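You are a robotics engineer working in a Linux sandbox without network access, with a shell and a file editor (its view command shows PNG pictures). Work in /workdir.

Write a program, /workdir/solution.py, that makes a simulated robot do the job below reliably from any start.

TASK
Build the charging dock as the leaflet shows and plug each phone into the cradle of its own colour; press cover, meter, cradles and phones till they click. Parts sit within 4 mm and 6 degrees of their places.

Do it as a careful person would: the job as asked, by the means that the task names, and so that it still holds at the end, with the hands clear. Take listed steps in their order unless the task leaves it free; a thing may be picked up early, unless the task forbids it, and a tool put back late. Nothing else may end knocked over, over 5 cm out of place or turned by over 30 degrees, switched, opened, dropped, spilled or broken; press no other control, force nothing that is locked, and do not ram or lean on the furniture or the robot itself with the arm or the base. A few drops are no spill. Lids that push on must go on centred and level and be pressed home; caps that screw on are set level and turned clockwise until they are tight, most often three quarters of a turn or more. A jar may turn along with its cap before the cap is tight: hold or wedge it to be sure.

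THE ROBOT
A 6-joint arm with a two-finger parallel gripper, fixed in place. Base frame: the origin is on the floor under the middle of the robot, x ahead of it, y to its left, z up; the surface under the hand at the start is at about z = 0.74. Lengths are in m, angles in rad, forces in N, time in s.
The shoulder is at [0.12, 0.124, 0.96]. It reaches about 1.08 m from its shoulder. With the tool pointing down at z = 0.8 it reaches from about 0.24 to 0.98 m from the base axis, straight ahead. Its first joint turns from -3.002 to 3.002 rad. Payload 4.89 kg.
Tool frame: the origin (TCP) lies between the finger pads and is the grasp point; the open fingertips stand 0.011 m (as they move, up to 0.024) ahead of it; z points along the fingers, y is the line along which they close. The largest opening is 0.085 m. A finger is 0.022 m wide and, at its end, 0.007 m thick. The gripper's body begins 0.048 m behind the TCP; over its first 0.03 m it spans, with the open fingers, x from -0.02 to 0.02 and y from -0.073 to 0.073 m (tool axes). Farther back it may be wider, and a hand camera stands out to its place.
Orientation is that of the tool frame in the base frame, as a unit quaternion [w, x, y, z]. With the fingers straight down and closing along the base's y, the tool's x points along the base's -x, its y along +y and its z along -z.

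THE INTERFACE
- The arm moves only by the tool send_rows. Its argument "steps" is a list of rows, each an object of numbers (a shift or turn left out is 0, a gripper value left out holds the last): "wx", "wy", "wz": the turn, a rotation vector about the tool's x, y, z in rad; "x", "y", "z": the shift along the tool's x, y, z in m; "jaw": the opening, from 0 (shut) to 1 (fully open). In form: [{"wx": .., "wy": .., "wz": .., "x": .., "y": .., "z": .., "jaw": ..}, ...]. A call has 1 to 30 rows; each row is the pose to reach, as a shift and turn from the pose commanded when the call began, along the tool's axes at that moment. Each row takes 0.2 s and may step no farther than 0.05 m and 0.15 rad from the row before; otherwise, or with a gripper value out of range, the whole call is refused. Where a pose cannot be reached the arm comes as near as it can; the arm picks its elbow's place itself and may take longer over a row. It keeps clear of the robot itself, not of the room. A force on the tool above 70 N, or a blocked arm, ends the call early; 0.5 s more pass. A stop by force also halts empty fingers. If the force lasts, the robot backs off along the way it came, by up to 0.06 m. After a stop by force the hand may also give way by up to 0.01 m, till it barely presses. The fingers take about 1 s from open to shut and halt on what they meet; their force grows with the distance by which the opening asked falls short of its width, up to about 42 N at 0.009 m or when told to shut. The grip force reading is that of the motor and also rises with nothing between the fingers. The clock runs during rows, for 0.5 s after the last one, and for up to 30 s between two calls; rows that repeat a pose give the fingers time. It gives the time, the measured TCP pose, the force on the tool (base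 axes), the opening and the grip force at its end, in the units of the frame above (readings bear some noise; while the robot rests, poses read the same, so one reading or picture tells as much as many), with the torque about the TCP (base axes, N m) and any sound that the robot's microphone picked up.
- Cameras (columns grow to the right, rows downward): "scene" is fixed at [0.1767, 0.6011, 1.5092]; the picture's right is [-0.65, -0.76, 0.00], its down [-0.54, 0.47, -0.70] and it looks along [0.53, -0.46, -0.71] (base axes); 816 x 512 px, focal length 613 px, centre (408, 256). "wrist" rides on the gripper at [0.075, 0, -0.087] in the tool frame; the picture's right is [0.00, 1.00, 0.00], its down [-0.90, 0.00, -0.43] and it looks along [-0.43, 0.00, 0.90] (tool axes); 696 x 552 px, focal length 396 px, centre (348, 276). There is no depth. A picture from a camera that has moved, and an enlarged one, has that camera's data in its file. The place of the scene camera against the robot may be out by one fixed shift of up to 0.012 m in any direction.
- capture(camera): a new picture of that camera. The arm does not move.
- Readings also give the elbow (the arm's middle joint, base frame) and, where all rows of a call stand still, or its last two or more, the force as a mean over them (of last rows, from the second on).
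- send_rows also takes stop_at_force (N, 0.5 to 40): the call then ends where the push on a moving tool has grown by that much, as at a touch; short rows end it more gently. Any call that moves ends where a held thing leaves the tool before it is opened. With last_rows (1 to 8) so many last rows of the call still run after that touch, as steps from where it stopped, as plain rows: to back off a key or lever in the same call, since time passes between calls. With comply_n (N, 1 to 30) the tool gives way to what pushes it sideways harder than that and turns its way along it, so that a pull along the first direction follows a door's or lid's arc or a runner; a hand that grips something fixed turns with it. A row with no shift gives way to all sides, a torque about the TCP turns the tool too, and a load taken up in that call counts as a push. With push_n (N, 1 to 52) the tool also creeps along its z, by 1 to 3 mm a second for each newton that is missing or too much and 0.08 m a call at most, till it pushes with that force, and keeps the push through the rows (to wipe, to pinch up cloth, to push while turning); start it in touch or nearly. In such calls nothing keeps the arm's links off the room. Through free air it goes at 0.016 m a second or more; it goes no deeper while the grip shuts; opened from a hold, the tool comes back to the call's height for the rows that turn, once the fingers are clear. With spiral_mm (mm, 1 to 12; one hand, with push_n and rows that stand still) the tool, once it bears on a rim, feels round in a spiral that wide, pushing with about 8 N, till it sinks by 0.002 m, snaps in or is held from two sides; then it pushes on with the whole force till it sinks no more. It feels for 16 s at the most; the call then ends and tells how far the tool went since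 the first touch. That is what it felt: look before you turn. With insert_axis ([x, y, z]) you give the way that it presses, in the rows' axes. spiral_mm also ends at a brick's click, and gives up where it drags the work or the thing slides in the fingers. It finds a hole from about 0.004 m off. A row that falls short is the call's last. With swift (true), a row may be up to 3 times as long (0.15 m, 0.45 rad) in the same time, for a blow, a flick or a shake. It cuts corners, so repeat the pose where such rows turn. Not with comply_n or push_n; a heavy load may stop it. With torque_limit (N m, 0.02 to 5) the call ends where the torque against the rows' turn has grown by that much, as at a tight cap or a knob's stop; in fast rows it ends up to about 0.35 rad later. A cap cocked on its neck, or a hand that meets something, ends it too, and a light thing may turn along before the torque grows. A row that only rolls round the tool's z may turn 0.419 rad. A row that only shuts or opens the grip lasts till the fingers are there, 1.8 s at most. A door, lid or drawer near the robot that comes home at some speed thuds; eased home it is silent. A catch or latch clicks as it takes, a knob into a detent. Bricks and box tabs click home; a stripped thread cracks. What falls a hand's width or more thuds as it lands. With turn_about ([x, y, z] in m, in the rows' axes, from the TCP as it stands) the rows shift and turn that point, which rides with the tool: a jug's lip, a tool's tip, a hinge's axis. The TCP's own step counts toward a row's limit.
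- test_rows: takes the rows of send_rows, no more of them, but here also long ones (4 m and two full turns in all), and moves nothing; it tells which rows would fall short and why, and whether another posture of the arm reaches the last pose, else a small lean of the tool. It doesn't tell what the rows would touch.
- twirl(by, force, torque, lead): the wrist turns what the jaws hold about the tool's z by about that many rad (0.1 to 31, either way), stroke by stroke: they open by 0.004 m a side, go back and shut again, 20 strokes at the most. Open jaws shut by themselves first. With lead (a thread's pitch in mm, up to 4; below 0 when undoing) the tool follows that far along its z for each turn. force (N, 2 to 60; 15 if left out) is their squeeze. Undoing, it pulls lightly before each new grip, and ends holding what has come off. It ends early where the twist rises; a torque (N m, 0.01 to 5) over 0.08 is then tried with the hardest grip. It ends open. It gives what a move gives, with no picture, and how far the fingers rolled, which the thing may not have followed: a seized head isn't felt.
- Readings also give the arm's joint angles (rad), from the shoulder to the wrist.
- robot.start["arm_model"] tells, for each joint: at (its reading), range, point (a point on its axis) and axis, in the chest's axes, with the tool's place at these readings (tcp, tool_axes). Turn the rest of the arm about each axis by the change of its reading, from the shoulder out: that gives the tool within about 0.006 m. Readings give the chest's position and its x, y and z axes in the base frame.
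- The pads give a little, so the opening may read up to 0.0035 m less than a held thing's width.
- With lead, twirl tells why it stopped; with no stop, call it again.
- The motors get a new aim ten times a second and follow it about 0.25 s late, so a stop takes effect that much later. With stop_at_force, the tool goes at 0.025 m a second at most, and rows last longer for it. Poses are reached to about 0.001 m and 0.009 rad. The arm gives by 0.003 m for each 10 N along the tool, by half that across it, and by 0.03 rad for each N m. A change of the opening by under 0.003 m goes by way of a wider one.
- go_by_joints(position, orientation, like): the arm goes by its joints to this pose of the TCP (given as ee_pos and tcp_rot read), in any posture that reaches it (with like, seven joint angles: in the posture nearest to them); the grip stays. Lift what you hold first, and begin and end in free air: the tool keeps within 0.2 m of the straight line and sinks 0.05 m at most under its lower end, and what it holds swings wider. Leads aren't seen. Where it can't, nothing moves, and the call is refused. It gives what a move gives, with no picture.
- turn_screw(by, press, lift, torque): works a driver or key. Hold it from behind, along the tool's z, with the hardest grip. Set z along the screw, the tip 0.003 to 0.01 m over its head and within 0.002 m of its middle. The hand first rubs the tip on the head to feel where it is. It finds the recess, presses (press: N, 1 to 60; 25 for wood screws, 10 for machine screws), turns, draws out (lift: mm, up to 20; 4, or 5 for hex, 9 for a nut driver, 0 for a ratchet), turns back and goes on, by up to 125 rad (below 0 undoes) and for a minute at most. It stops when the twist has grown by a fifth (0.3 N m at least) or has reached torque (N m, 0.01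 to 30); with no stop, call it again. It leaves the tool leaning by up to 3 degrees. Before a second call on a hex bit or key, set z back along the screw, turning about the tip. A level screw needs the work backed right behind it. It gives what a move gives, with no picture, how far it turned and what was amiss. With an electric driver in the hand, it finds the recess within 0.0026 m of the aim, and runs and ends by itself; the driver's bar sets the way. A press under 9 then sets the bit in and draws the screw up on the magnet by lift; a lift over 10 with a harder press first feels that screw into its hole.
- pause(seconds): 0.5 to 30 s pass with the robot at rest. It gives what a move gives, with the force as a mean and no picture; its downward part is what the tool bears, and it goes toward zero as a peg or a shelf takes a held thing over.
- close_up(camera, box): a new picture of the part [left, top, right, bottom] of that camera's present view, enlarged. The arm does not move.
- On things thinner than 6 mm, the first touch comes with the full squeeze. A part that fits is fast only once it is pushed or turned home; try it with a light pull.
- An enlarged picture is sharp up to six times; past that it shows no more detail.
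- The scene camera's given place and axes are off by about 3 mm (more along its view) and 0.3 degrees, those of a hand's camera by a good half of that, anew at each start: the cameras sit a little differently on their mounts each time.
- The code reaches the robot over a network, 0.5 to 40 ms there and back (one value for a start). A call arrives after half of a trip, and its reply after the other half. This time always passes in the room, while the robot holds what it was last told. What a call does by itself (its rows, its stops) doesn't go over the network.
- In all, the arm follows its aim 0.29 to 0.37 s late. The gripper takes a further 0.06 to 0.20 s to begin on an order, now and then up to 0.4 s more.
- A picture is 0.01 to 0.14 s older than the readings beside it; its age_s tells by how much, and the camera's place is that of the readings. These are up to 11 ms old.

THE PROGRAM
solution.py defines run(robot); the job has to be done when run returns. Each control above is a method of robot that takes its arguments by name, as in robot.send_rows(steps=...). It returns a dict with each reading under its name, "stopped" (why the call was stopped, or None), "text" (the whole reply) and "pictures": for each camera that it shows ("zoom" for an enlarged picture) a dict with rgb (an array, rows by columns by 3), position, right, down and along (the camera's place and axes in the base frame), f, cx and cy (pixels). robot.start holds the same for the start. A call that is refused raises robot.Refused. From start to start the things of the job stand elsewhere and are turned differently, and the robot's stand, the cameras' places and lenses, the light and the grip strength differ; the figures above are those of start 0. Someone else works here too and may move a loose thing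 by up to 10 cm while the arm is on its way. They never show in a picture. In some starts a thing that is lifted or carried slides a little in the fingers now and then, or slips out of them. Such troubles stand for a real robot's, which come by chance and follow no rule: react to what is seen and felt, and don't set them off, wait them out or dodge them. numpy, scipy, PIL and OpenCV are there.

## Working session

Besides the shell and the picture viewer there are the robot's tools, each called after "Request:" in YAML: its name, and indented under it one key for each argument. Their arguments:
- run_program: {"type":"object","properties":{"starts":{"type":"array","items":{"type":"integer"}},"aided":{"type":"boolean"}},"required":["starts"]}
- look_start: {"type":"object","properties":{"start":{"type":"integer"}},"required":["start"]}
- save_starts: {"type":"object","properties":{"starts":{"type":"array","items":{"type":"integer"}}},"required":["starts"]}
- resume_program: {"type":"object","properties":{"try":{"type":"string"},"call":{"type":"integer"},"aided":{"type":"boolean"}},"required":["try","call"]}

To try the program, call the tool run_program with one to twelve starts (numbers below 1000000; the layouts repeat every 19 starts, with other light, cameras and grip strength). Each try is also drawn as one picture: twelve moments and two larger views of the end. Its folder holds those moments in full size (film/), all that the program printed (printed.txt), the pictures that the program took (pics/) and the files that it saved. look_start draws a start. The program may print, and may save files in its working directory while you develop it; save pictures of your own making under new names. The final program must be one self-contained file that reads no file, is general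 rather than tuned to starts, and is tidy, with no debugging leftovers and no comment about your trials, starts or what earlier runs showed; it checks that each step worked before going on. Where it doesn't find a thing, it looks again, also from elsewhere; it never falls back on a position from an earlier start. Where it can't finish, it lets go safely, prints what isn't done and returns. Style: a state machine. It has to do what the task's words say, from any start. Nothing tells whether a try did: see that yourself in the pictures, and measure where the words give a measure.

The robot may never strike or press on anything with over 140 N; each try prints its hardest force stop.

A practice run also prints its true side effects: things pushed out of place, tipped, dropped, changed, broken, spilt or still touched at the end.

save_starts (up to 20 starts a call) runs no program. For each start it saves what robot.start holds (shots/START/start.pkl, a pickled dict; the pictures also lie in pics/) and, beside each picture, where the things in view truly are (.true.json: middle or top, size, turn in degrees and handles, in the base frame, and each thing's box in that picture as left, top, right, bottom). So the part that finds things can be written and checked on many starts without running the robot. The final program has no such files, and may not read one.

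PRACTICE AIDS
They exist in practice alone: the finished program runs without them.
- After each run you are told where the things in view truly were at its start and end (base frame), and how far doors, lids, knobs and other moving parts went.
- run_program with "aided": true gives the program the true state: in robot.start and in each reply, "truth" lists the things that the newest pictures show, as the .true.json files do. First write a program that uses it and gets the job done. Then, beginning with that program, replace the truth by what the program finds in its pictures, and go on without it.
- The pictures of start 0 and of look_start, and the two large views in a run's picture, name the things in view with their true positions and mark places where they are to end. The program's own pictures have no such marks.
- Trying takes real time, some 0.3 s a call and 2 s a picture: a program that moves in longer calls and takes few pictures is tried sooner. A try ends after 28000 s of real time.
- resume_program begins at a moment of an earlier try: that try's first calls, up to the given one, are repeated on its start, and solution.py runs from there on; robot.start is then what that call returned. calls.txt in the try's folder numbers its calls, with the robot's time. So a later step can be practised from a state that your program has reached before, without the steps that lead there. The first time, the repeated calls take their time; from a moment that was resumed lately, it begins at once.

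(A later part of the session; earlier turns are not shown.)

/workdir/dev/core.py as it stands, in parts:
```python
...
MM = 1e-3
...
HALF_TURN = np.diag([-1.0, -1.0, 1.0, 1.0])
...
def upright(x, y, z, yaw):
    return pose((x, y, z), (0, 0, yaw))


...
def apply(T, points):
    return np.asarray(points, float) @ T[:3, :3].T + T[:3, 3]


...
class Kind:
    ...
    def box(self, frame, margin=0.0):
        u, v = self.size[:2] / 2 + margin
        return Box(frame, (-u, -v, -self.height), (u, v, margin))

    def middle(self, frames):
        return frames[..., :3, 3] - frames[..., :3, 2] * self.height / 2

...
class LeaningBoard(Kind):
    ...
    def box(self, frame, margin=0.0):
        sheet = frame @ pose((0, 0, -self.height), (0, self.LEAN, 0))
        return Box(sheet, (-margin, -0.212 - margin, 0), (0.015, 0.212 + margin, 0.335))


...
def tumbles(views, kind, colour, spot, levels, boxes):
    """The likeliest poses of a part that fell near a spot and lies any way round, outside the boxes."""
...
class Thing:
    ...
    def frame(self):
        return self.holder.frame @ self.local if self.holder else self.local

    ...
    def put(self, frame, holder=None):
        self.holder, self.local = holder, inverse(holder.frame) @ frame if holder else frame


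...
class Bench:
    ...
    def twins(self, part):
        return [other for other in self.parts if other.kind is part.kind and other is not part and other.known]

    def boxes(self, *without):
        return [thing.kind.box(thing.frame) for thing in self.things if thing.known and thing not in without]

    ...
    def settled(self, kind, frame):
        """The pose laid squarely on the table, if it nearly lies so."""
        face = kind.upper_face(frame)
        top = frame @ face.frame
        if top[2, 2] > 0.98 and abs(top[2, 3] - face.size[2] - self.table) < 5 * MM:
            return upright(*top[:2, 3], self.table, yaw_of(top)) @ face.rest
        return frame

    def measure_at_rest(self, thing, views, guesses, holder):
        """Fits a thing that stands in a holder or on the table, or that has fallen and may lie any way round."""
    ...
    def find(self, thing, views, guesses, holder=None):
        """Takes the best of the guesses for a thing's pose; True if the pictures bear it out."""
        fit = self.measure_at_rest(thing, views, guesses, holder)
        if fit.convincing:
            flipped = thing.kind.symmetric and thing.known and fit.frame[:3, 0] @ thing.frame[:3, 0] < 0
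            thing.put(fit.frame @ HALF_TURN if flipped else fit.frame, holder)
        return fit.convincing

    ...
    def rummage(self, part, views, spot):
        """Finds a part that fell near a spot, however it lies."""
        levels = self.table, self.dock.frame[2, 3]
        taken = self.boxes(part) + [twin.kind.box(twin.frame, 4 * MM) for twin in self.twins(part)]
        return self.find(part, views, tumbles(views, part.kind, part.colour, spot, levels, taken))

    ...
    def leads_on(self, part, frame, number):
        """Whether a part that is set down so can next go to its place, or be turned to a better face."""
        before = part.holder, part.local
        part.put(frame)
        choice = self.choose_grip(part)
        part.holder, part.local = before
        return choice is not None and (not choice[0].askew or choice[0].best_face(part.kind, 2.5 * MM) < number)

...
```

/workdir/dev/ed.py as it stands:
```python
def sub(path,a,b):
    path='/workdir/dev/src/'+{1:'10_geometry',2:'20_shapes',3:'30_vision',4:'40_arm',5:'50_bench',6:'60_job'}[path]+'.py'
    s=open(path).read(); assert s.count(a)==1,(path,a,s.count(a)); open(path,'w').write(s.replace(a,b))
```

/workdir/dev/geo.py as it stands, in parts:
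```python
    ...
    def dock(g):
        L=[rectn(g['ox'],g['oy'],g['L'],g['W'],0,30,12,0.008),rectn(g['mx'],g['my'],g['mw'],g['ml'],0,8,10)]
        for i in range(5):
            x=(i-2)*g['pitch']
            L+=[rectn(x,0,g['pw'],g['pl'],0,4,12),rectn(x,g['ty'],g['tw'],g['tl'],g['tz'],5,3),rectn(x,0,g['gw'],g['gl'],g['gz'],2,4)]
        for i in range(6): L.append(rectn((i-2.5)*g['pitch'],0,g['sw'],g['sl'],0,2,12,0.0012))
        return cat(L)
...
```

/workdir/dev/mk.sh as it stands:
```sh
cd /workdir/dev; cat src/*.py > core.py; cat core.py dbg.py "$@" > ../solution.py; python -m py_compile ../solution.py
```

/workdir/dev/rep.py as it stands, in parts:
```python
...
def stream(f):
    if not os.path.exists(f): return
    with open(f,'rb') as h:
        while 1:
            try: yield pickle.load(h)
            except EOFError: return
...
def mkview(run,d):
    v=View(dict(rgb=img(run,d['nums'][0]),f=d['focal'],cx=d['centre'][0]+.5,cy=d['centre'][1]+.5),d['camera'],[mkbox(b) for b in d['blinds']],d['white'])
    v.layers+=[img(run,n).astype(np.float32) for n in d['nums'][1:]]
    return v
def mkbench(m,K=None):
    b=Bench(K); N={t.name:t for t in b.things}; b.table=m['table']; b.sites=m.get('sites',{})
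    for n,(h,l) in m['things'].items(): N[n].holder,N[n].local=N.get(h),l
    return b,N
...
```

View /tmp/s.png

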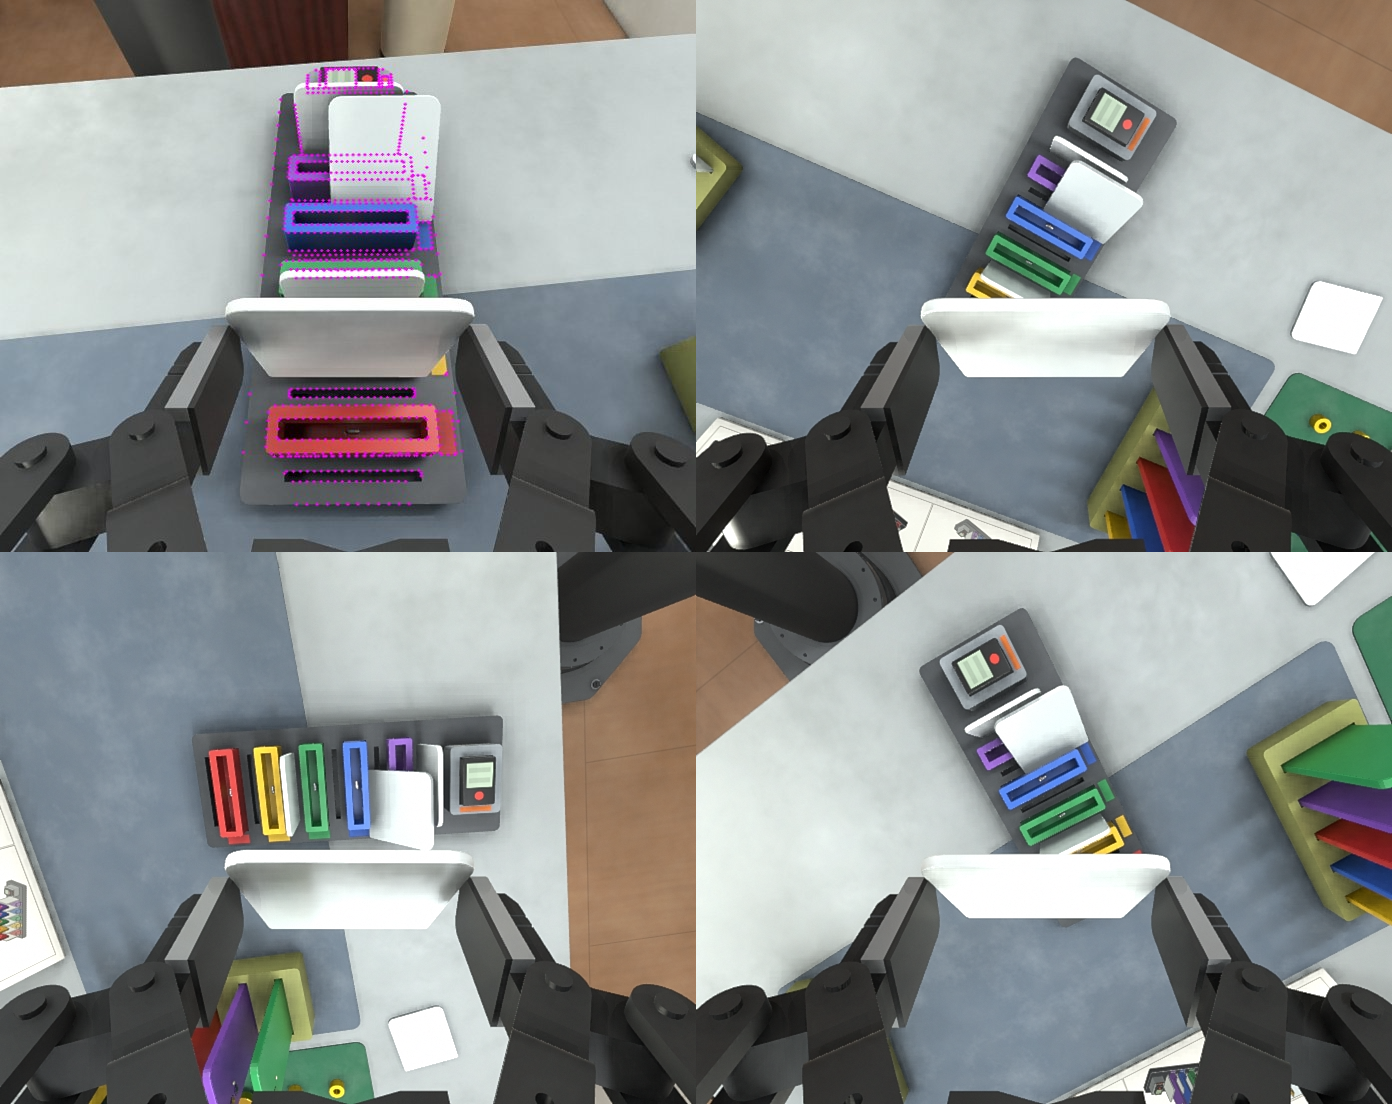

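```bash
cd /workdir/dev; cat > e_tmp.py <<'E'
from ed import sub
sub(5,'''        yield from (frame for frame in frames[:40] if self.leads_on(part, frame, number))
''','''        yield from (frame for frame in frames[:40] if self.dock.known and self.leads_on(part, frame, number))
''')
E
python e_tmp.py; sh mk.sh; grep -h "DROPPED divider 3" ../runs/039_start19/log.txt;  grep -h "DROPPED divider 4" ../runs/039_start27/log.txt; grep -c "rummage.*False" ../runs/*/log.txt | grep -v ":0"
cat > t_ring.py <<'E'
import sys,time
from rep import *
def job(a):
    run,k=a
    m=list(stream(run+'/rummage.pkl'))[k]
    views=[mkview(run,v) for v in m['views']]
    out=[]
    for j in range(6):
        b,N=mkbench(m); p=N[m['thing']]; p.fallen=True
        spot=m['spot']+0.17*np.array([math.cos(j*math.pi/3),math.sin(j*math.pi/3),0])
        t=time.process_time(); r=b.rummage(p,views,spot)
        if r:
            f=b.measure_at_rest(p,views,[p.frame],None)
            out.append((j,(p.kind.middle(p.frame)*1000).round(),round(f.merit,2),round(f.support,2)))
    print(run[-11:],m['n'],m['thing'],(m['spot']*1000).round(),out,'cpu %.0f'%(time.process_time()-t),flush=True)
if __name__=='__main__':
    jobs=[]
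    for run in sorted(glob.glob('/workdir/runs/03[6-9]_*')):
        res=[l for l in open(run+'/log.txt') if l.startswith('  rummage')]
        jobs+=[(run,k) for k,l in enumerate(res) if 'False' in l]
    print(len(jobs),flush=True)
    import multiprocessing as mp
    with mp.Pool(2) as P: P.map(job,jobs[::-1],1)
E
OMP_NUM_THREADS=1 nohup python t_ring.py > /tmp/ring.txt 2>&1 &
sleep 500; cat /tmp/ring.txt
```

```text
  DROPPED divider 3 13 15 [584.5 254.7 936.5]
  DROPPED divider 4 10 12 [628.2 32.5 934.2]
../runs/028_start87/log.txt:1
../runs/028_start93/log.txt:2
../runs/031_start90/log.txt:2
../runs/038_start28/log.txt:1
../runs/038_start36/log.txt:3
../runs/039_start19/log.txt:3
../runs/039_start24/log.txt:2
../runs/039_start27/log.txt:2
11
039_start27 360 divider 4 [628.  33. 934.] [(0, array([936., -91., 743.]), np.float64(0.72), 0.84), (1, array([587.,  65., 794.]), np.float64(0.43), 0.68), (5, array([936., -91., 743.]), np.float64(0.72), 0.84)] cpu 16
039_start27 384 divider 4 [ 678. -181.  828.] [(0, array([935., -91., 743.]), np.float64(0.66), 0.79), (1, array([936., -91., 742.]), np.float64(0.66), 0.79), (3, array([ 610., -164.,  778.]), np.float64(0.44), 0.57), (4, array([ 605., -166.,  791.]), np.float64(0.52), 0.68)] cpu 15
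039_start24 281 divider 2 [ 629. -200.  828.] [(2, array([ 541., -229.,  740.]), np.float64(0.48), 0.54), (3, array([ 541., -229.,  740.]), np.float64(0.48), 0.54), (4, array([ 546., -235.,  740.]), np.float64(0.46), 0.52), (5, array([ 667., -185.,  787.]), 0.0, 0.0)] cpu 14
039_start24 257 divider 2 [590.  52. 936.] [(0, array([854., -73., 775.]), np.float64(0.58), 0.77), (1, array([844., 184., 806.]), np.float64(0.5), 0.52), (5, array([854., -73., 775.]), np.float64(0.51), 0.7)] cpu 15
039_start19 405 divider 3 [ 727. -136.  829.] [(2, array([629., -94., 783.]), 0.0, 0.0)] cpu 13
039_start19 381 divider 3 [584. 255. 936.] [(0, array([945., 224., 781.]), np.float64(0.47), 0.62), (1, array([537., 582., 743.]), np.float64(0.44), 0.46), (2, array([532., 586., 743.]), np.float64(0.77), 0.8), (3, array([498., 260., 779.]), 0.0, 0.0), (4, array([504., 285., 783.]), np.float64(0.45), 0.5)] cpu 13
039_start19 362 divider 2 [546. 278. 767.] [(4, array([499., 260., 780.]), np.float64(0.66), 0.77)] cpu 14
038_start36 887 divider 5 [566. 305. 742.] [(0, array([846., 352., 760.]), np.float64(0.51), 0.52), (1, array([863., 315., 794.]), np.float64(0.47), 0.52), (5, array([810., 137., 777.]), np.float64(0.57), 0.6)] cpu 14
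038_start36 448 divider 2 [414.  60. 915.] [(0, array([ 523., -119.,  799.]), np.float64(0.43), 0.46), (5, array([ 523., -117.,  803.]), np.float64(0.44), 0.46)] cpu 16
038_start36 498 divider 2 [596. -93. 792.] [(0, array([886.,  -9., 776.]), np.float64(0.49), 0.52), (1, array([862.,  24., 748.]), np.float64(0.67), 0.67), (3, array([ 508., -115.,  793.]), np.float64(0.52), 0.59), (5, array([ 507., -115.,  792.]), np.float64(0.49), 0.58)] cpu 16
```

```bash
cd /workdir/dev; cat > e_tmp.py <<'E'
from ed import sub
sub(5,'''        """Finds a part that fell near a spot, however it lies."""
        levels = self.table, self.dock.frame[2, 3]
        taken = self.boxes(part) + [twin.kind.box(twin.frame, 4 * MM) for twin in self.twins(part)]
        return self.find(part, views, tumbles(views, part.kind, part.colour, spot, levels, taken))
''','''        """Finds a part that fell near a spot, however it lies, or that went farther and lies plainly on the table."""
        taken = self.boxes(part) + [twin.kind.box(twin.frame, 4 * MM) for twin in self.twins(part)]
        likely = partial(tumbles, views, part.kind, part.colour, boxes=taken)
        if self.find(part, views, likely(spot, [self.table, self.dock.frame[2, 3]])):
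            return True
        ring = [apply(upright(*spot, k * math.pi / 3), (0.17, 0, 0)) for k in range(6)]
        lying = [guess for other in ring for guess in likely(other, [self.table])
                 if self.settled(part.kind, guess) is not guess]
        return self.find(part, views, lying, least_merit=0.6)
''')
sub(5,'''    def find(self, thing, views, guesses, holder=None):
        """Takes the best of the guesses for a thing's pose; True if the pictures bear it out."""
        fit = self.measure_at_rest(thing, views, guesses, holder)
        if fit.convincing:
            flipped = thing.kind.symmetric and thing.known and fit.frame[:3, 0] @ thing.frame[:3, 0] < 0
            thing.put(fit.frame @ HALF_TURN if flipped else fit.frame, holder)
        return fit.convincing
''','''    def find(self, thing, views, guesses, holder=None, least_merit=0.0):
        """Takes the best of the guesses for a thing's pose; True if the pictures bear it out."""
        fit = self.measure_at_rest(thing, views, guesses, holder)
        if not fit.convincing or fit.merit < least_merit:
            return False
        flipped = thing.kind.symmetric and thing.known and fit.frame[:3, 0] @ thing.frame[:3, 0] < 0
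        thing.put(fit.frame @ HALF_TURN if flipped else fit.frame, holder)
        return True
''')
E
python e_tmp.py; sh mk.sh; pkill -f t_ring.py
cat > t_ring.py <<'E'
import sys,time
from rep import *
def job(a):
    run,k=a
    m=list(stream(run+'/rummage.pkl'))[k]
    views=[mkview(run,v) for v in m['views']]
    b,N=mkbench(m); p=N[m['thing']]; p.fallen=True
    t=time.process_time(); r=b.rummage(p,views,m['spot'])
    print(run[-11:],m['n'],m['thing'],(m['spot']*1000).round(),r and (p.kind.middle(p.frame)*1000).round(),'cpu %.0f'%(time.process_time()-t),flush=True)
if __name__=='__main__':
    jobs=[]
    for run in sorted(glob.glob('/workdir/runs/03[6-9]_*')+glob.glob('/workdir/runs/028*')+glob.glob('/workdir/runs/031*')):
        res=[l for l in open(run+'/log.txt') if l.startswith('  rummage')]
        jobs+=[(run,k) for k,l in enumerate(res) if 'False' in l]
    print(len(jobs),flush=True)
    import multiprocessing as mp
    with mp.Pool(2) as P: P.map(job,jobs[::-1],1)
E
OMP_NUM_THREADS=1 timeout 570 python t_ring.py
```

```text
16
039_start27 384 divider 4 [ 678. -181.  828.] [936. -91. 742.] cpu 86
039_start27 360 divider 4 [628.  33. 934.] [936. -91. 743.] cpu 86
039_start24 257 divider 2 [590.  52. 936.] False cpu 75
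039_start24 281 divider 2 [ 629. -200.  828.] False cpu 79
039_start19 405 divider 3 [ 727. -136.  829.] False cpu 51
039_start19 381 divider 3 [584. 255. 936.] False cpu 49
039_start19 362 divider 2 [546. 278. 767.] [499. 260. 780.] cpu 41
038_start36 887 divider 5 [566. 305. 742.] False cpu 40
038_start36 448 divider 2 [414.  60. 915.] False cpu 40
038_start36 498 divider 2 [596. -93. 792.] False cpu 43
038_start28 578 divider 6 [285. 283. 935.] [342.  78. 742.] cpu 33
031_start90 648 blue phone [655. 485. 897.] False cpu 54
028_start93 214 cover [317.  71. 789.] False cpu 33
031_start90 624 blue phone [797.   2. 896.] False cpu 57
028_start87 179 meter [570. -21. 762.] [562. -26. 764.] cpu 10
028_start93 159 cover [322.  68. 790.] False cpu 30
```

```bash
cd /workdir/dev; grep -n -E "DROPPED|RESULT|rummage" ../runs/031_start90/log.txt | cut -c1-150 | tail; cat > t_r2.py <<'E'
from rep import *
run='/workdir/runs/039_start19'
m=[m for m in stream(run+'/rummage.pkl') if m['n']==381][0]
views=[mkview(run,v) for v in m['views']]
b,N=mkbench(m); p=N[m['thing']]; p.fallen=True; spot=m['spot']
taken=b.boxes(p)
for k in (1,2):
    o=apply(upright(*spot, k * math.pi / 3), (0.17, 0, 0))
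    for g in tumbles(views,p.kind,p.colour,o,[b.table],taken):
        f=b.measure_at_rest(p,views,[g],None)
        print(k,p.kind.middle(g)*1000,g[2,:3]*100,b.settled(p.kind,g) is not g,p.kind.middle(f.frame)*1000,'%.2f %.2f %.2f'%(f.merit,f.support,f.seen))
E
OMP_NUM_THREADS=1 python t_r2.py
```

```text
544:  rummage divider 3 6 True [830.1 89.4 744.4] [-100. -0.1 0.4]
555:  rummage divider 3 6 True [830. 89.3 744.8] [-100. -0.1 0.5]
559:  RESULT divider 3 FAILED {'LOCATE': 13, 'SEARCH': 9}
573:  DROPPED purple phone [752.4 284.7 896.2]
580:  rummage purple phone 6 True [732. 289.7 760.4] [98. -3.5 19.5]
618:  RESULT purple phone done {'LOCATE': 3, 'SEARCH': 1, 'ALIGN': 1}
626:  DROPPED blue phone [797.2 2. 896.2]
637:  rummage blue phone 6 False
649:  rummage blue phone 6 False
651:  RESULT blue phone FAILED {'LOCATE': 2, 'SEARCH': 2}
1 [533.6 591.6 738.9] [98.9 11.9 -8.3] True [527.2 583.9 741.6] 0.44 0.44 0.48
1 [570.1 367.5 737. ] [99.9  2.9 -3.8] False [570.3 365.8 735.8] 0.38 0.39 0.60
1 [569.6 369.  734.9] [ 99.3 -10.3   5.5] False [570.3 364.1 735.7] 0.39 0.42 0.59
1 [547.3 285.6 769.1] [  0.1 -99.4 -11.3] False [548.1 283.6 765.6] 0.31 0.38 0.45
2 [512.  283.6 781.8] [-16.8  -7.2  98.3] True [503.6 285.  783.4] 0.45 0.49 0.32
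2 [526.5 586.9 742.7] [99.4 10.9 -0.5] True [527.2 583.6 741.8] 0.44 0.44 0.48
2 [490.4 286.1 783.6] [-11.1  14.2  98.4] True [496.7 282.5 782.1] 0.24 0.32 0.36
2 [479.6 263.5 787.5] [10.9  0.1 99.4] False [490.4 263.5 787.1] 0.20 0.40 0.41
```

```bash
cd /workdir/dev; cat > e_tmp.py <<'E'
from ed import sub
sub(5,'''            if all(math.dist(kind.middle(fit.frame), kind.middle(twin.frame)) > 0.01 for twin in self.twins(thing)):''','''            if all(math.dist(kind.middle(fit.frame), kind.middle(twin.frame)) > 0.013 for twin in self.twins(thing)):''')
E
python e_tmp.py; sh mk.sh; awk 'length>120' core.py; grep -c "DROPPED" ../solution.py
```

```text
0
```

Request:
run_program:
  starts: [124,125,126,127,128,129,130,131,132,133]

```text
start 124: the program ran to its end; ended at 711 s after 483 calls; force stops 0; side effects: none; picture: runs/040_start124/film.png
truly, at the start (base frame, m): dock base middle [0.54, 0.245, 0.753], turned -90.0 degrees; power module middle [0.732, 0.135, 0.756], turned 114.0 degrees; divider middle [0.422, -0.069, 0.786], turned 4.0 degrees; divider middle [0.458, -0.066, 0.786], turned 4.0 degrees; divider middle [0.489, -0.064, 0.786], turned 4.0 degrees; divider middle [0.518, -0.062, 0.787], turned 4.0 degrees; divider middle [0.55, -0.06, 0.787], turned 4.0 degrees; divider middle [0.582, -0.057, 0.787], turned 4.0 degrees; module cover middle [0.65, 0.252, 0.756], turned -7.0 degrees; current meter middle [0.734, 0.005, 0.75], turned 38.0 degrees; red cradle middle [0.675, 0.354, 0.756], turned -76.0 degrees; red mended phone middle [0.573, 0.496, 0.822], turned 170.0 degrees; yellow cradle middle [0.355, 0.319, 0.754], turned -167.0 degrees; yellow mended phone middle [0.651, 0.482, 0.822], turned 170.0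 degrees; green cradle middle [0.4, 0.216, 0.754], turned -56.0 degrees; green mended phone middle [0.494, 0.511, 0.822], turned 170.0 degrees
truly, at the end (base frame, m): dock base middle [0.539, 0.245, 0.753], turned -90.0 degrees; divider middle [0.54, 0.175, 0.79], turned 90.0 degrees; divider middle [0.54, 0.217, 0.79], turned 90.0 degrees; divider middle [0.54, 0.259, 0.79], turned 90.0 degrees; divider middle [0.54, 0.301, 0.79], turned 90.0 degrees; divider middle [0.539, 0.341, 0.79], turned 90.0 degrees; divider middle [0.54, 0.385, 0.79], turned 90.0 degrees; module cover middle [0.539, 0.127, 0.778], turned -90.0 degrees; current meter middle [0.539, 0.127, 0.794], turned -91.0 degrees; red cradle middle [0.539, 0.364, 0.772], turned -90.0 degrees; red mended phone middle [0.539, 0.364, 0.84], turned -90.0 degrees; yellow cradle middle [0.539, 0.322, 0.772], turned 90.0 degrees; yellow mended phone middle [0.539, 0.322, 0.84], turned -90.0 degrees; green cradle middle [0.539, 0.28, 0.772], turned -90.0 degrees; green mended phone middle [0.539, 0.28, 0.84], turned -90.0 degrees; blue cradle middle [0.539, 0.238, 0.772], turned -90.0 degrees
The dock is built and the phones are plugged in.

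start 125: the program ran to its end; ended at 681 s after 487 calls; force stops 0; side effects: none; picture: runs/040_start125/film.png
truly, at the start (base frame, m): dock base middle [0.569, 0.177, 0.752], turned 82.0 degrees; power module middle [0.819, 0.011, 0.756], turned 84.0 degrees; divider middle [0.477, -0.151, 0.785], turned 16.0 degrees; divider middle [0.511, -0.141, 0.786], turned 16.0 degrees; divider middle [0.542, -0.133, 0.786], turned 16.0 degrees; divider middle [0.57, -0.125, 0.786], turned 16.0 degrees; divider middle [0.6, -0.116, 0.787], turned 16.0 degrees; divider middle [0.631, -0.108, 0.787], turned 16.0 degrees; module cover middle [0.732, -0.037, 0.756], turned 75.0 degrees; current meter middle [0.561, -0.28, 0.748], turned 8.0 degrees; red cradle middle [0.804, 0.21, 0.756], turned -153.0 degrees; red mended phone middle [0.625, 0.438, 0.821], turned -177.0 degrees; yellow cradle middle [0.691, 0.156, 0.756], turned -161.0 degrees; yellow mended phone middle [0.705, 0.442, 0.822], turned -177.0 degrees; green cradle middle [0.816, 0.106, 0.756], turned -26.0 degrees; green mended phone middle [0.545, 0.433, 0.821], turned -177.0 degrees
truly, at the end (base frame, m): dock base middle [0.568, 0.177, 0.752], turned 82.0 degrees; divider middle [0.577, 0.247, 0.789], turned 82.0 degrees; divider middle [0.571, 0.205, 0.789], turned 82.0 degrees; divider middle [0.565, 0.166, 0.789], turned 82.0 degrees; divider middle [0.559, 0.122, 0.789], turned 82.0 degrees; divider middle [0.553, 0.08, 0.789], turned 82.0 degrees; divider middle [0.548, 0.039, 0.789], turned -98.0 degrees; module cover middle [0.583, 0.294, 0.777], turned 82.0 degrees; red cradle middle [0.551, 0.059, 0.771], turned -98.0 degrees; red mended phone middle [0.549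, 0.06, 0.839], turned 82.0 degrees; yellow cradle middle [0.557, 0.101, 0.771], turned -98.0 degrees; yellow mended phone middle [0.555, 0.101, 0.839], turned 82.0 degrees; green cradle middle [0.562, 0.143, 0.771], turned -98.0 degrees; green mended phone middle [0.561, 0.143, 0.839], turned 82.0 degrees; blue cradle middle [0.568, 0.184, 0.771], turned -98.0 degrees; blue mended phone middle [0.566, 0.185, 0.839], turned 82.0 degrees
The dock is built and the phones are plugged in.

start 126: the program ran to its end; ended at 688 s after 502 calls; force stops 0; side effects: none; picture: runs/040_start126/film.png
truly, at the start (base frame, m): dock base middle [0.5, 0.17, 0.752], turned 66.0 degrees; power module middle [0.823, 0.023, 0.756], turned -51.0 degrees; divider middle [0.506, -0.098, 0.786], turned 8.0 degrees; divider middle [0.541, -0.093, 0.786], turned 8.0 degrees; divider middle [0.572, -0.089, 0.786], turned 8.0 degrees; divider middle [0.601, -0.085, 0.786], turned 8.0 degrees; divider middle [0.633, -0.08, 0.787], turned 8.0 degrees; divider middle [0.664, -0.076, 0.787], turned 8.0 degrees; module cover middle [0.771, -0.204, 0.755], turned 57.0 degrees; current meter middle [0.815, 0.142, 0.75], turned -12.0 degrees; red cradle middle [0.693, 0.244, 0.756], turned 17.0 degrees; red mended phone middle [0.68, 0.46, 0.822], turned 180.0 degrees; yellow cradle middle [0.478, 0.444, 0.754], turned -159.0 degrees; yellow mended phone middle [0.76, 0.46, 0.822], turned 180.0 degrees; green cradle middle [0.805, 0.253, 0.756], turned -23.0 degrees; green mended phone middle [0.6, 0.46, 0.822], turned 180.0 degrees
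truly, at the end (base frame, m): dock base middle [0.499, 0.17, 0.752], turned 65.0 degrees; divider middle [0.457, 0.078, 0.788], turned 65.0 degrees; divider middle [0.44, 0.04, 0.788], turned 65.0 degrees; red cradle middle [0.45, 0.062, 0.77], turned 66.0 degrees; red mended phone middle [0.45, 0.061, 0.838], turned 66.0 degrees; yellow cradle middle [0.467, 0.1, 0.771], turned 65.0 degrees; yellow mended phone middle [0.467, 0.1, 0.839], turned 65.0 degrees; green cradle middle [0.485, 0.138, 0.771], turned -115.0 degrees; green mended phone middle [0.484, 0.138, 0.839], turned 65.0 degrees; blue cradle middle [0.502, 0.177, 0.771], turned 66.0 degrees; blue mended phone middle [0.502, 0.176, 0.839], turned 65.0 degrees; purple cradle middle [0.52, 0.215, 0.772], turned 65.0 degrees; purple mended phone middle [0.519, 0.214, 0.84], turned 65.0 degrees; divider stand middle [0.587, -0.087, 0.753], turned -82.0 degrees
The dock is built and the phones are plugged in.

start 127: the program ran to its end; ended at 751 s after 506 calls; force stops 0; side effects: none; picture: runs/040_start127/film.png
truly, at the start (base frame, m): dock base middle [0.64, 0.095, 0.753], turned -90.0 degrees; power module middle [0.508, -0.016, 0.754], turned -115.0 degrees; divider middle [0.552, -0.199, 0.787], turned 14.0 degrees; divider middle [0.586, -0.191, 0.787], turned 14.0 degrees; divider middle [0.617, -0.183, 0.787], turned 14.0 degrees; divider middle [0.648, -0.175, 0.787], turned 14.0 degrees; divider middle [0.676, -0.169, 0.787], turned 14.0 degrees; divider middle [0.707, -0.161, 0.787], turned 14.0 degrees; module cover middle [0.837, -0.131, 0.756], turned -39.0 degrees; current meter middle [0.741, 0.054, 0.75], turned 87.0 degrees; red cradle middle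 [0.791, 0.131, 0.756], turned -123.0 degrees; red mended phone middle [0.624, 0.379, 0.821], turned 167.0 degrees; yellow cradle middle [0.742, 0.279, 0.756], turned -94.0 degrees; yellow mended phone middle [0.702, 0.361, 0.822], turned 167.0 degrees; green cradle middle [0.837, -0.008, 0.756], turned 166.0 degrees; green mended phone middle [0.546, 0.397, 0.821], turned 167.0 degrees
truly, at the end (base frame, m): dock base middle [0.639, 0.095, 0.753], turned -90.0 degrees; divider middle [0.639, 0.022, 0.79], turned -90.0 degrees; divider middle [0.64, 0.067, 0.79], turned -90.0 degrees; divider middle [0.64, 0.112, 0.79], turned -90.0 degrees; divider middle [0.64, 0.151, 0.79], turned 90.0 degrees; divider middle [0.639, 0.192, 0.79], turned 90.0 degrees; divider middle [0.64, 0.235, 0.79], turned 90.0 degrees; module cover middle [0.64, -0.023, 0.778], turned -90.0 degrees; current meter middle [0.64, -0.023, 0.794], turned -90.0 degrees; red cradle middle [0.639, 0.214, 0.772], turned -90.0 degrees; red mended phone middle [0.639, 0.214, 0.84], turned -90.0 degrees; yellow cradle middle [0.639, 0.172, 0.772], turned -90.0 degrees; yellow mended phone middle [0.639, 0.172, 0.84], turned -90.0 degrees; green cradle middle [0.639, 0.13, 0.772], turned 90.0 degrees; green mended phone middle [0.639, 0.13, 0.84], turned -90.0 degrees; blue cradle middle [0.64, 0.088, 0.772], turned -90.0 degrees
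The dock is built and the phones are plugged in.

start 128: the program ran to its end; ended at 720 s after 503 calls; force stops 0; side effects: none; picture: runs/040_start128/film.png
truly, at the start (base frame, m): dock base middle [0.64, 0.195, 0.753], turned -90.0 degrees; power module middle [0.482, 0.202, 0.754], turned -161.0 degrees; divider middle [0.506, -0.126, 0.786], turned -1.0 degrees; divider middle [0.542, -0.126, 0.786], turned -1.0 degrees; divider middle [0.573, -0.127, 0.786], turned -1.0 degrees; divider middle [0.602, -0.128, 0.786], turned -1.0 degrees; divider middle [0.634, -0.129, 0.787], turned -1.0 degrees; divider middle [0.666, -0.129, 0.787], turned -1.0 degrees; module cover middle [0.764, -0.003, 0.756], turned -58.0 degrees; current meter middle [0.499, 0.097, 0.748], turned 48.0 degrees; red cradle middle [0.8, 0.2, 0.756], turned -86.0 degrees; red mended phone middle [0.616, 0.497, 0.821], turned 163.0 degrees; yellow cradle middle [0.82, 0.124, 0.756], turned 51.0 degrees; yellow mended phone middle [0.693, 0.474, 0.822], turned 163.0 degrees; green cradle middle [0.562, 0.385, 0.756], turned -91.0 degrees; green mended phone middle [0.54, 0.52, 0.821], turned 163.0 degrees
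truly, at the end (base frame, m): dock base middle [0.639, 0.195, 0.753], turned -90.0 degrees; divider middle [0.638, 0.338, 0.79], turned 90.0 degrees; divider middle [0.638, 0.293, 0.79], turned 90.0 degrees; divider middle [0.638, 0.251, 0.79], turned 90.0 degrees; divider middle [0.639, 0.209, 0.79], turned 90.0 degrees; divider middle [0.638, 0.167, 0.79], turned 90.0 degrees; divider middle [0.639, 0.128, 0.79], turned -90.0 degrees; module cover middle [0.639, 0.077, 0.778], turned -90.0 degrees; current meter middle [0.639, 0.077, 0.794], turned -90.0 degrees; red cradle middle [0.638, 0.314, 0.772], turned -90.0 degrees; red mended phone middle [0.638, 0.314, 0.84], turned -90.0 degrees; yellow cradle middle [0.639, 0.272, 0.772], turned 90.0 degrees; yellow mended phone middle [0.639, 0.272, 0.84], turned -89.0 degrees; green cradle middle [0.639, 0.23, 0.772], turned -90.0 degrees; green mended phone middle [0.639, 0.23, 0.84], turned -90.0 degrees; blue cradle middle [0.639, 0.188, 0.772], turned -90.0 degrees
The dock is built and the phones are plugged in.

start 129: the program ran to its end; ended at 660 s after 483 calls; force stops 0; side effects: none; picture: runs/040_start129/film.png
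truly, at the start (base frame, m): dock base middle [0.59, 0.095, 0.753], turned -90.0 degrees; power module middle [0.749, 0.036, 0.756], turned -149.0 degrees; divider middle [0.415, -0.227, 0.785], turned 2.0 degrees; divider middle [0.45, -0.225, 0.785], turned 2.0 degrees; divider middle [0.482, -0.224, 0.786], turned 2.0 degrees; divider middle [0.511, -0.223, 0.786], turned 2.0 degrees; divider middle [0.543, -0.222, 0.787], turned 2.0 degrees; divider middle [0.575, -0.221, 0.787], turned 2.0 degrees; module cover middle [0.731, -0.066, 0.756], turned -71.0 degrees; current meter middle [0.461, 0.11, 0.748], turned 59.0 degrees; red cradle middle [0.681, 0.129, 0.756], turned 175.0 degrees; red mended phone middle [0.644, 0.37, 0.822], turned -178.0 degrees; yellow cradle middle [0.717, 0.249, 0.756], turned -108.0 degrees; yellow mended phone middle [0.724, 0.372, 0.822], turned -178.0 degrees; green cradle middle [0.388, 0.091, 0.754], turned 150.0 degrees; green mended phone middle [0.565, 0.367, 0.822], turned -178.0 degrees
truly, at the end (base frame, m): dock base middle [0.589, 0.095, 0.753], turned -90.0 degrees; divider middle [0.589, 0.025, 0.79], turned -90.0 degrees; divider middle [0.589, 0.064, 0.79], turned -90.0 degrees; divider middle [0.589, 0.112, 0.79], turned -90.0 degrees; divider middle [0.589, 0.148, 0.79], turned 90.0 degrees; divider middle [0.589, 0.193, 0.79], turned 90.0 degrees; divider middle [0.589, 0.235, 0.79], turned 90.0 degrees; module cover middle [0.589, -0.023, 0.778], turned -90.0 degrees; current meter middle [0.589, -0.023, 0.794], turned -90.0 degrees; red cradle middle [0.589, 0.214, 0.772], turned 90.0 degrees; red mended phone middle [0.589, 0.214, 0.84], turned -90.0 degrees; yellow cradle middle [0.589, 0.172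, 0.772], turned -90.0 degrees; yellow mended phone middle [0.589, 0.172, 0.84], turned -90.0 degrees; green cradle middle [0.589, 0.13, 0.772], turned 90.0 degrees; green mended phone middle [0.589, 0.13, 0.84], turned -90.0 degrees; blue cradle middle [0.589, 0.088, 0.772], turned -90.0 degrees
The dock is built and the phones are plugged in.

start 130: the program ran to its end; ended at 625 s after 481 calls; force stops 0; side effects: none; picture: runs/040_start130/film.png
truly, at the start (base frame, m): dock base middle [0.627, 0.026, 0.752], turned -167.0 degrees; power module middle [0.654, 0.32, 0.756], turned 30.0 degrees; divider middle [0.564, -0.172, 0.786], turned -13.0 degrees; divider middle [0.599, -0.18, 0.786], turned -13.0 degrees; divider middle [0.63, -0.187, 0.786], turned -13.0 degrees; divider middle [0.658, -0.193, 0.786], turned -13.0 degrees; divider middle [0.689, -0.2, 0.787], turned -13.0 degrees; divider middle [0.72, -0.207, 0.787], turned -13.0 degrees; module cover middle [0.836, -0.238, 0.755], turned 83.0 degrees; current meter middle [0.877, -0.151, 0.75], turned -75.0 degrees; red cradle middle [0.878, 0.216, 0.756], turned -173.0 degrees; red mended phone middle [0.688, 0.456, 0.822], turned -171.0 degrees; yellow cradle middle [0.835, 0.313, 0.756], turned 95.0 degrees; yellow mended phone middle [0.767, 0.469, 0.822], turned -171.0 degrees; green cradle middle [0.855, 0.102, 0.756], turned -153.0 degrees; green mended phone middle [0.609, 0.444, 0.822], turned -171.0 degrees
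truly, at the end (base frame, m): dock base middle [0.626, 0.027, 0.752], turned -167.0 degrees; divider middle [0.759, 0.059, 0.79], turned 13.0 degrees; divider middle [0.721, 0.05, 0.79], turned 13.0 degrees; divider middle [0.678, 0.039, 0.789], turned 13.0 degrees; divider middle [0.637, 0.03, 0.789], turned 13.0 degrees; divider middle [0.596, 0.019, 0.789], turned 13.0 degrees; divider middle [0.555, 0.009, 0.788], turned 13.0 degrees; module cover middle [0.511, -0.001, 0.776], turned -166.0 degrees; current meter middle [0.511, -0.001, 0.792], turned -166.0 degrees; red cradle middle [0.742, 0.054, 0.772], turned -166.0 degrees; red mended phone middle [0.741, 0.054, 0.84], turned -166.0 degrees; yellow cradle middle [0.701, 0.045, 0.772], turned 14.0 degrees; yellow mended phone middle [0.701, 0.045, 0.84], turned -166.0 degrees; green cradle middle [0.66, 0.035, 0.771], turned -166.0 degrees; green mended phone middle [0.66, 0.035, 0.84], turned -166.0 degrees; blue cradle middle [0.619, 0.025, 0.771], turned 13.0 degrees
The dock is built and the phones are plugged in.

start 131: the program ran to its end; ended at 662 s after 479 calls; force stops 0; side effects: none; picture: runs/040_start131/film.png
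truly, at the start (base frame, m): dock base middle [0.445, 0.062, 0.752], turned 178.0 degrees; power module middle [0.642, 0.013, 0.756], turned 0.0 degrees; divider middle [0.514, -0.11, 0.787], turned -12.0 degrees; divider middle [0.548, -0.117, 0.787], turned -12.0 degrees; divider middle [0.58, -0.124, 0.787], turned -12.0 degrees; divider middle [0.611, -0.131, 0.787], turned -12.0 degrees; divider middle [0.639, -0.137, 0.787], turned -12.0 degrees; divider middle [0.671, -0.144, 0.787], turned -12.0 degrees; module cover middle [0.725, 0.045, 0.756], turned -84.0 degrees; current meter middle [0.736, -0.045, 0.75], turned -151.0 degrees; red cradle middle [0.519, 0.378, 0.756], turned -2.0 degrees; red mended phone middle [0.632, 0.496, 0.822], turned 179.0 degrees; yellow cradle middle [0.746, 0.367, 0.756], turned -154.0 degrees; yellow mended phone middle [0.712, 0.494, 0.822], turned 179.0 degrees; green cradle middle [0.664, 0.186, 0.756], turned -103.0 degrees; green mended phone middle [0.552, 0.498, 0.822], turned 179.0 degrees
truly, at the end (base frame, m): dock base middle [0.444, 0.062, 0.752], turned 178.0 degrees; divider middle [0.583, 0.056, 0.79], turned -2.0 degrees; divider middle [0.54, 0.059, 0.79], turned -2.0 degrees; divider middle [0.499, 0.06, 0.789], turned -2.0 degrees; divider middle [0.456, 0.062, 0.789], turned -2.0 degrees; divider middle [0.415, 0.063, 0.789], turned -2.0 degrees; divider middle [0.371, 0.065, 0.789], turned -2.0 degrees; module cover middle [0.326, 0.067, 0.776], turned 178.0 degrees; current meter middle [0.326, 0.067, 0.792], turned 178.0 degrees; red cradle middle [0.562, 0.057, 0.772], turned 178.0 degrees; red mended phone middle [0.562, 0.057, 0.84], turned 178.0 degrees; yellow cradle middle [0.521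, 0.059, 0.772], turned -2.0 degrees; yellow mended phone middle [0.52, 0.059, 0.84], turned 178.0 degrees; green cradle middle [0.479, 0.061, 0.771], turned 178.0 degrees; green mended phone middle [0.478, 0.061, 0.84], turned 178.0 degrees; blue cradle middle [0.437, 0.062, 0.771], turned -2.0 degrees
The dock is built and the phones are plugged in.

start 132: the program ran to its end; ended at 658 s after 493 calls; force stops 0; side effects: none; picture: runs/040_start132/film.png
truly, at the start (base frame, m): dock base middle [0.54, 0.195, 0.753], turned -90.0 degrees; power module middle [0.706, 0.065, 0.756], turned -179.0 degrees; divider middle [0.461, -0.027, 0.787], turned 2.0 degrees; divider middle [0.496, -0.026, 0.787], turned 2.0 degrees; divider middle [0.528, -0.025, 0.787], turned 2.0 degrees; divider middle [0.56, -0.024, 0.787], turned 2.0 degrees; divider middle [0.589, -0.023, 0.787], turned 2.0 degrees; divider middle [0.621, -0.022, 0.787], turned 2.0 degrees; module cover middle [0.632, -0.184, 0.755], turned -43.0 degrees; current meter middle [0.725, -0.096, 0.75], turned -66.0 degrees; red cradle middle [0.716, 0.265, 0.756], turned 135.0 degrees; red mended phone middle [0.583, 0.502, 0.822], turned -174.0 degrees; yellow cradle middle [0.362, 0.388, 0.754], turned 16.0 degrees; yellow mended phone middle [0.662, 0.51, 0.822], turned -174.0 degrees; green cradle middle [0.723, 0.181, 0.756], turned -91.0 degrees; green mended phone middle [0.503, 0.494, 0.822], turned -174.0 degrees
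truly, at the end (base frame, m): dock base middle [0.539, 0.195, 0.753], turned -90.0 degrees; divider middle [0.539, 0.125, 0.79], turned -90.0 degrees; divider middle [0.539, 0.167, 0.79], turned 90.0 degrees; divider middle [0.539, 0.209, 0.79], turned 90.0 degrees; divider middle [0.539, 0.251, 0.79], turned 90.0 degrees; divider middle [0.538, 0.293, 0.79], turned 90.0 degrees; divider middle [0.539, 0.335, 0.79], turned 90.0 degrees; module cover middle [0.539, 0.077, 0.778], turned -90.0 degrees; current meter middle [0.539, 0.077, 0.794], turned -90.0 degrees; red cradle middle [0.539, 0.314, 0.772], turned 90.0 degrees; red mended phone middle [0.539, 0.314, 0.84], turned -90.0 degrees; yellow cradle middle [0.539, 0.272, 0.772], turned -90.0 degrees; yellow mended phone middle [0.539, 0.272, 0.84], turned -89.0 degrees; green cradle middle [0.539, 0.23, 0.772], turned -90.0 degrees; green mended phone middle [0.539, 0.23, 0.84], turned -90.0 degrees; blue cradle middle [0.539, 0.188, 0.772], turned -90.0 degrees
The dock is built and the phones are plugged in.

start 133: the program ran to its end; ended at 751 s after 534 calls; force stops 0; side effects: none; picture: runs/040_start133/film.png
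truly, at the start (base frame, m): dock base middle [0.571, 0.254, 0.752], turned 174.0 degrees; power module middle [0.802, 0.115, 0.756], turned 114.0 degrees; divider middle [0.635, -0.101, 0.787], turned -21.0 degrees; divider middle [0.667, -0.113, 0.787], turned -21.0 degrees; divider middle [0.697, -0.125, 0.787], turned -21.0 degrees; divider middle [0.727, -0.136, 0.787], turned -21.0 degrees; divider middle [0.754, -0.146, 0.787], turned -21.0 degrees; divider middle [0.784, -0.158, 0.787], turned -21.0 degrees; module cover middle [0.676, 0.079, 0.756], turned 67.0 degrees; current meter middle [0.798, 0.001, 0.75], turned 19.0 degrees; red cradle middle [0.544, 0.098, 0.754], turned -103.0 degrees; red mended phone middle [0.764, 0.488, 0.822], turned 179.0 degrees; yellow cradle middle [0.799, 0.398, 0.756], turned -93.0 degrees; yellow mended phone middle [0.844, 0.486, 0.822], turned 179.0 degrees; green cradle middle [0.877, -0.012, 0.756], turned -130.0 degrees; green mended phone middle [0.684, 0.489, 0.822], turned 179.0 degrees
truly, at the end (base frame, m): dock base middle [0.57, 0.254, 0.752], turned 174.0 degrees; divider middle [0.709, 0.24, 0.79], turned -6.0 degrees; divider middle [0.665, 0.245, 0.79], turned -6.0 degrees; divider middle [0.624, 0.248, 0.789], turned -6.0 degrees; divider middle [0.581, 0.253, 0.789], turned -6.0 degrees; divider middle [0.542, 0.257, 0.789], turned -6.0 degrees; divider middle [0.497, 0.261, 0.788], turned -6.0 degrees; module cover middle [0.453, 0.265, 0.776], turned 174.0 degrees; current meter middle [0.452, 0.265, 0.792], turned 174.0 degrees; red cradle middle [0.688, 0.242, 0.772], turned -6.0 degrees; red mended phone middle [0.688, 0.242, 0.84], turned 174.0 degrees; yellow cradle middle [0.647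, 0.246, 0.772], turned -6.0 degrees; yellow mended phone middle [0.646, 0.246, 0.84], turned 174.0 degrees; green cradle middle [0.605, 0.25, 0.771], turned -6.0 degrees; green mended phone middle [0.604, 0.25, 0.84], turned 174.0 degrees; blue cradle middle [0.563, 0.254, 0.771], turned 174.0 degrees
The dock is built and the phones are plugged in.
```

```bash
cd /workdir/dev; cp -r src src_v10; OMP_NUM_THREADS=1 python summ.py 040 | cut -c1-400; cat summ.py | head -30; ls ../runs/040_start126 | grep -v -E "^m[0-9]|state"; ls ../runs/040_start126/film
```

```text
040_start124 met:CHEC2 purpho:CHEC2 blupho:CHEC2 grepho:CHEC2 yelpho:CHEC2 redpho:CHEC2
040_start125 met:CHEC2 purpho:CHEC2 blupho:CHEC2 grepho:CHEC2 yelpho:CHEC2 redpho:CHEC2
040_start126 met:CHEC2 purcra:GRAS2,PARK1,STOP1 purpho:CHEC2 blupho:CHEC2 grepho:CHEC2 yelpho:CHEC2 redpho:CHEC2
040_start127 met:CHEC2 purpho:CHEC2 blupho:CHEC2,pop1 grepho:CHEC2 yelpho:CHEC2 redpho:CHEC2
040_start128 met:CHEC2 purpho:CHEC2 blupho:CHEC2 grepho:CHEC2,pop1 yelpho:CHEC2 redpho:CHEC2,pop1
040_start129 met:CHEC2 purpho:CHEC2 blupho:CHEC2 grepho:CHEC2 yelpho:CHEC2 redpho:CHEC2
040_start130 met:CHEC2 purpho:CHEC2 blupho:CHEC2 grepho:CHEC2 yelpho:CHEC2 redpho:CHEC2
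040_start131 met:CHEC2 purpho:CHEC2 blupho:CHEC2 grepho:CHEC2 yelpho:CHEC2 redpho:CHEC2
040_start132 met:CHEC2 purpho:CHEC2 blupho:CHEC2 grepho:CHEC2 yelpho:AIM3,CHEC2 redpho:CHEC2,pop1
040_start133 met:GRAS2,CARR2,STOP1,thud1,left2,SEAR1,CHEC2 yelcra:GRAS2,PARK1,STOP1 purpho:CHEC2 blupho:LOCA3,GRAS3,CARR3,PARK2,STOP2,CHEC2 grepho:CHEC2 yelpho:CHEC2 redpho:CHEC2
import re,glob,sys,collections
for r in sys.argv[1:]:
  for f in sorted(glob.glob(f'../runs/{r}_start*/log.txt')):
    C=collections.OrderedDict(); part='-'
    for l in open(f):
        m=re.match(r'\[\d+ t=\d+\] (\w+) ?(.*)',l)
        if m:
            if m.group(1)=='LOCATE': part=m.group(2).strip()
            C.setdefault(part,collections.Counter())[m.group(1)]+=1
        elif '>>' in l:
            for k in('pop','STOPPED','out of reach','thud','left the','slid','slip'):
                if k in l: C[part][k]+=l.count(k)
        elif 'REFUSED' in l: C[part]['REFUSED']+=1
    out=[]
    for p,c in C.items():
        x=[f'{k[:4]}{v}' for k,v in c.items() if (v>1 and k not in('PRESS','INSERT') and not(k=='LOCATE' and v==2)) or k in('SEARCH','PARK','MEND','pop','STOPPED','out of reach','thud','REFUSED') or(k=='SURVEY' and p!='-')]
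        if x: out.append(''.join(w[:3] for w in p.split())+':'+','.join(x))
    print(f.split('/')[2],' '.join(out))
calls.txt
film
film.png
log.txt
measures.pkl
pics
printed.txt
solution.py
00_0s.png
01_48s.png
02_84s.png
03_107s.png
04_136s.png
05_172s.png
06_228s.png
07_289s.png
08_357s.png
09_440s.png
10_586s.png
11_688s.png
```

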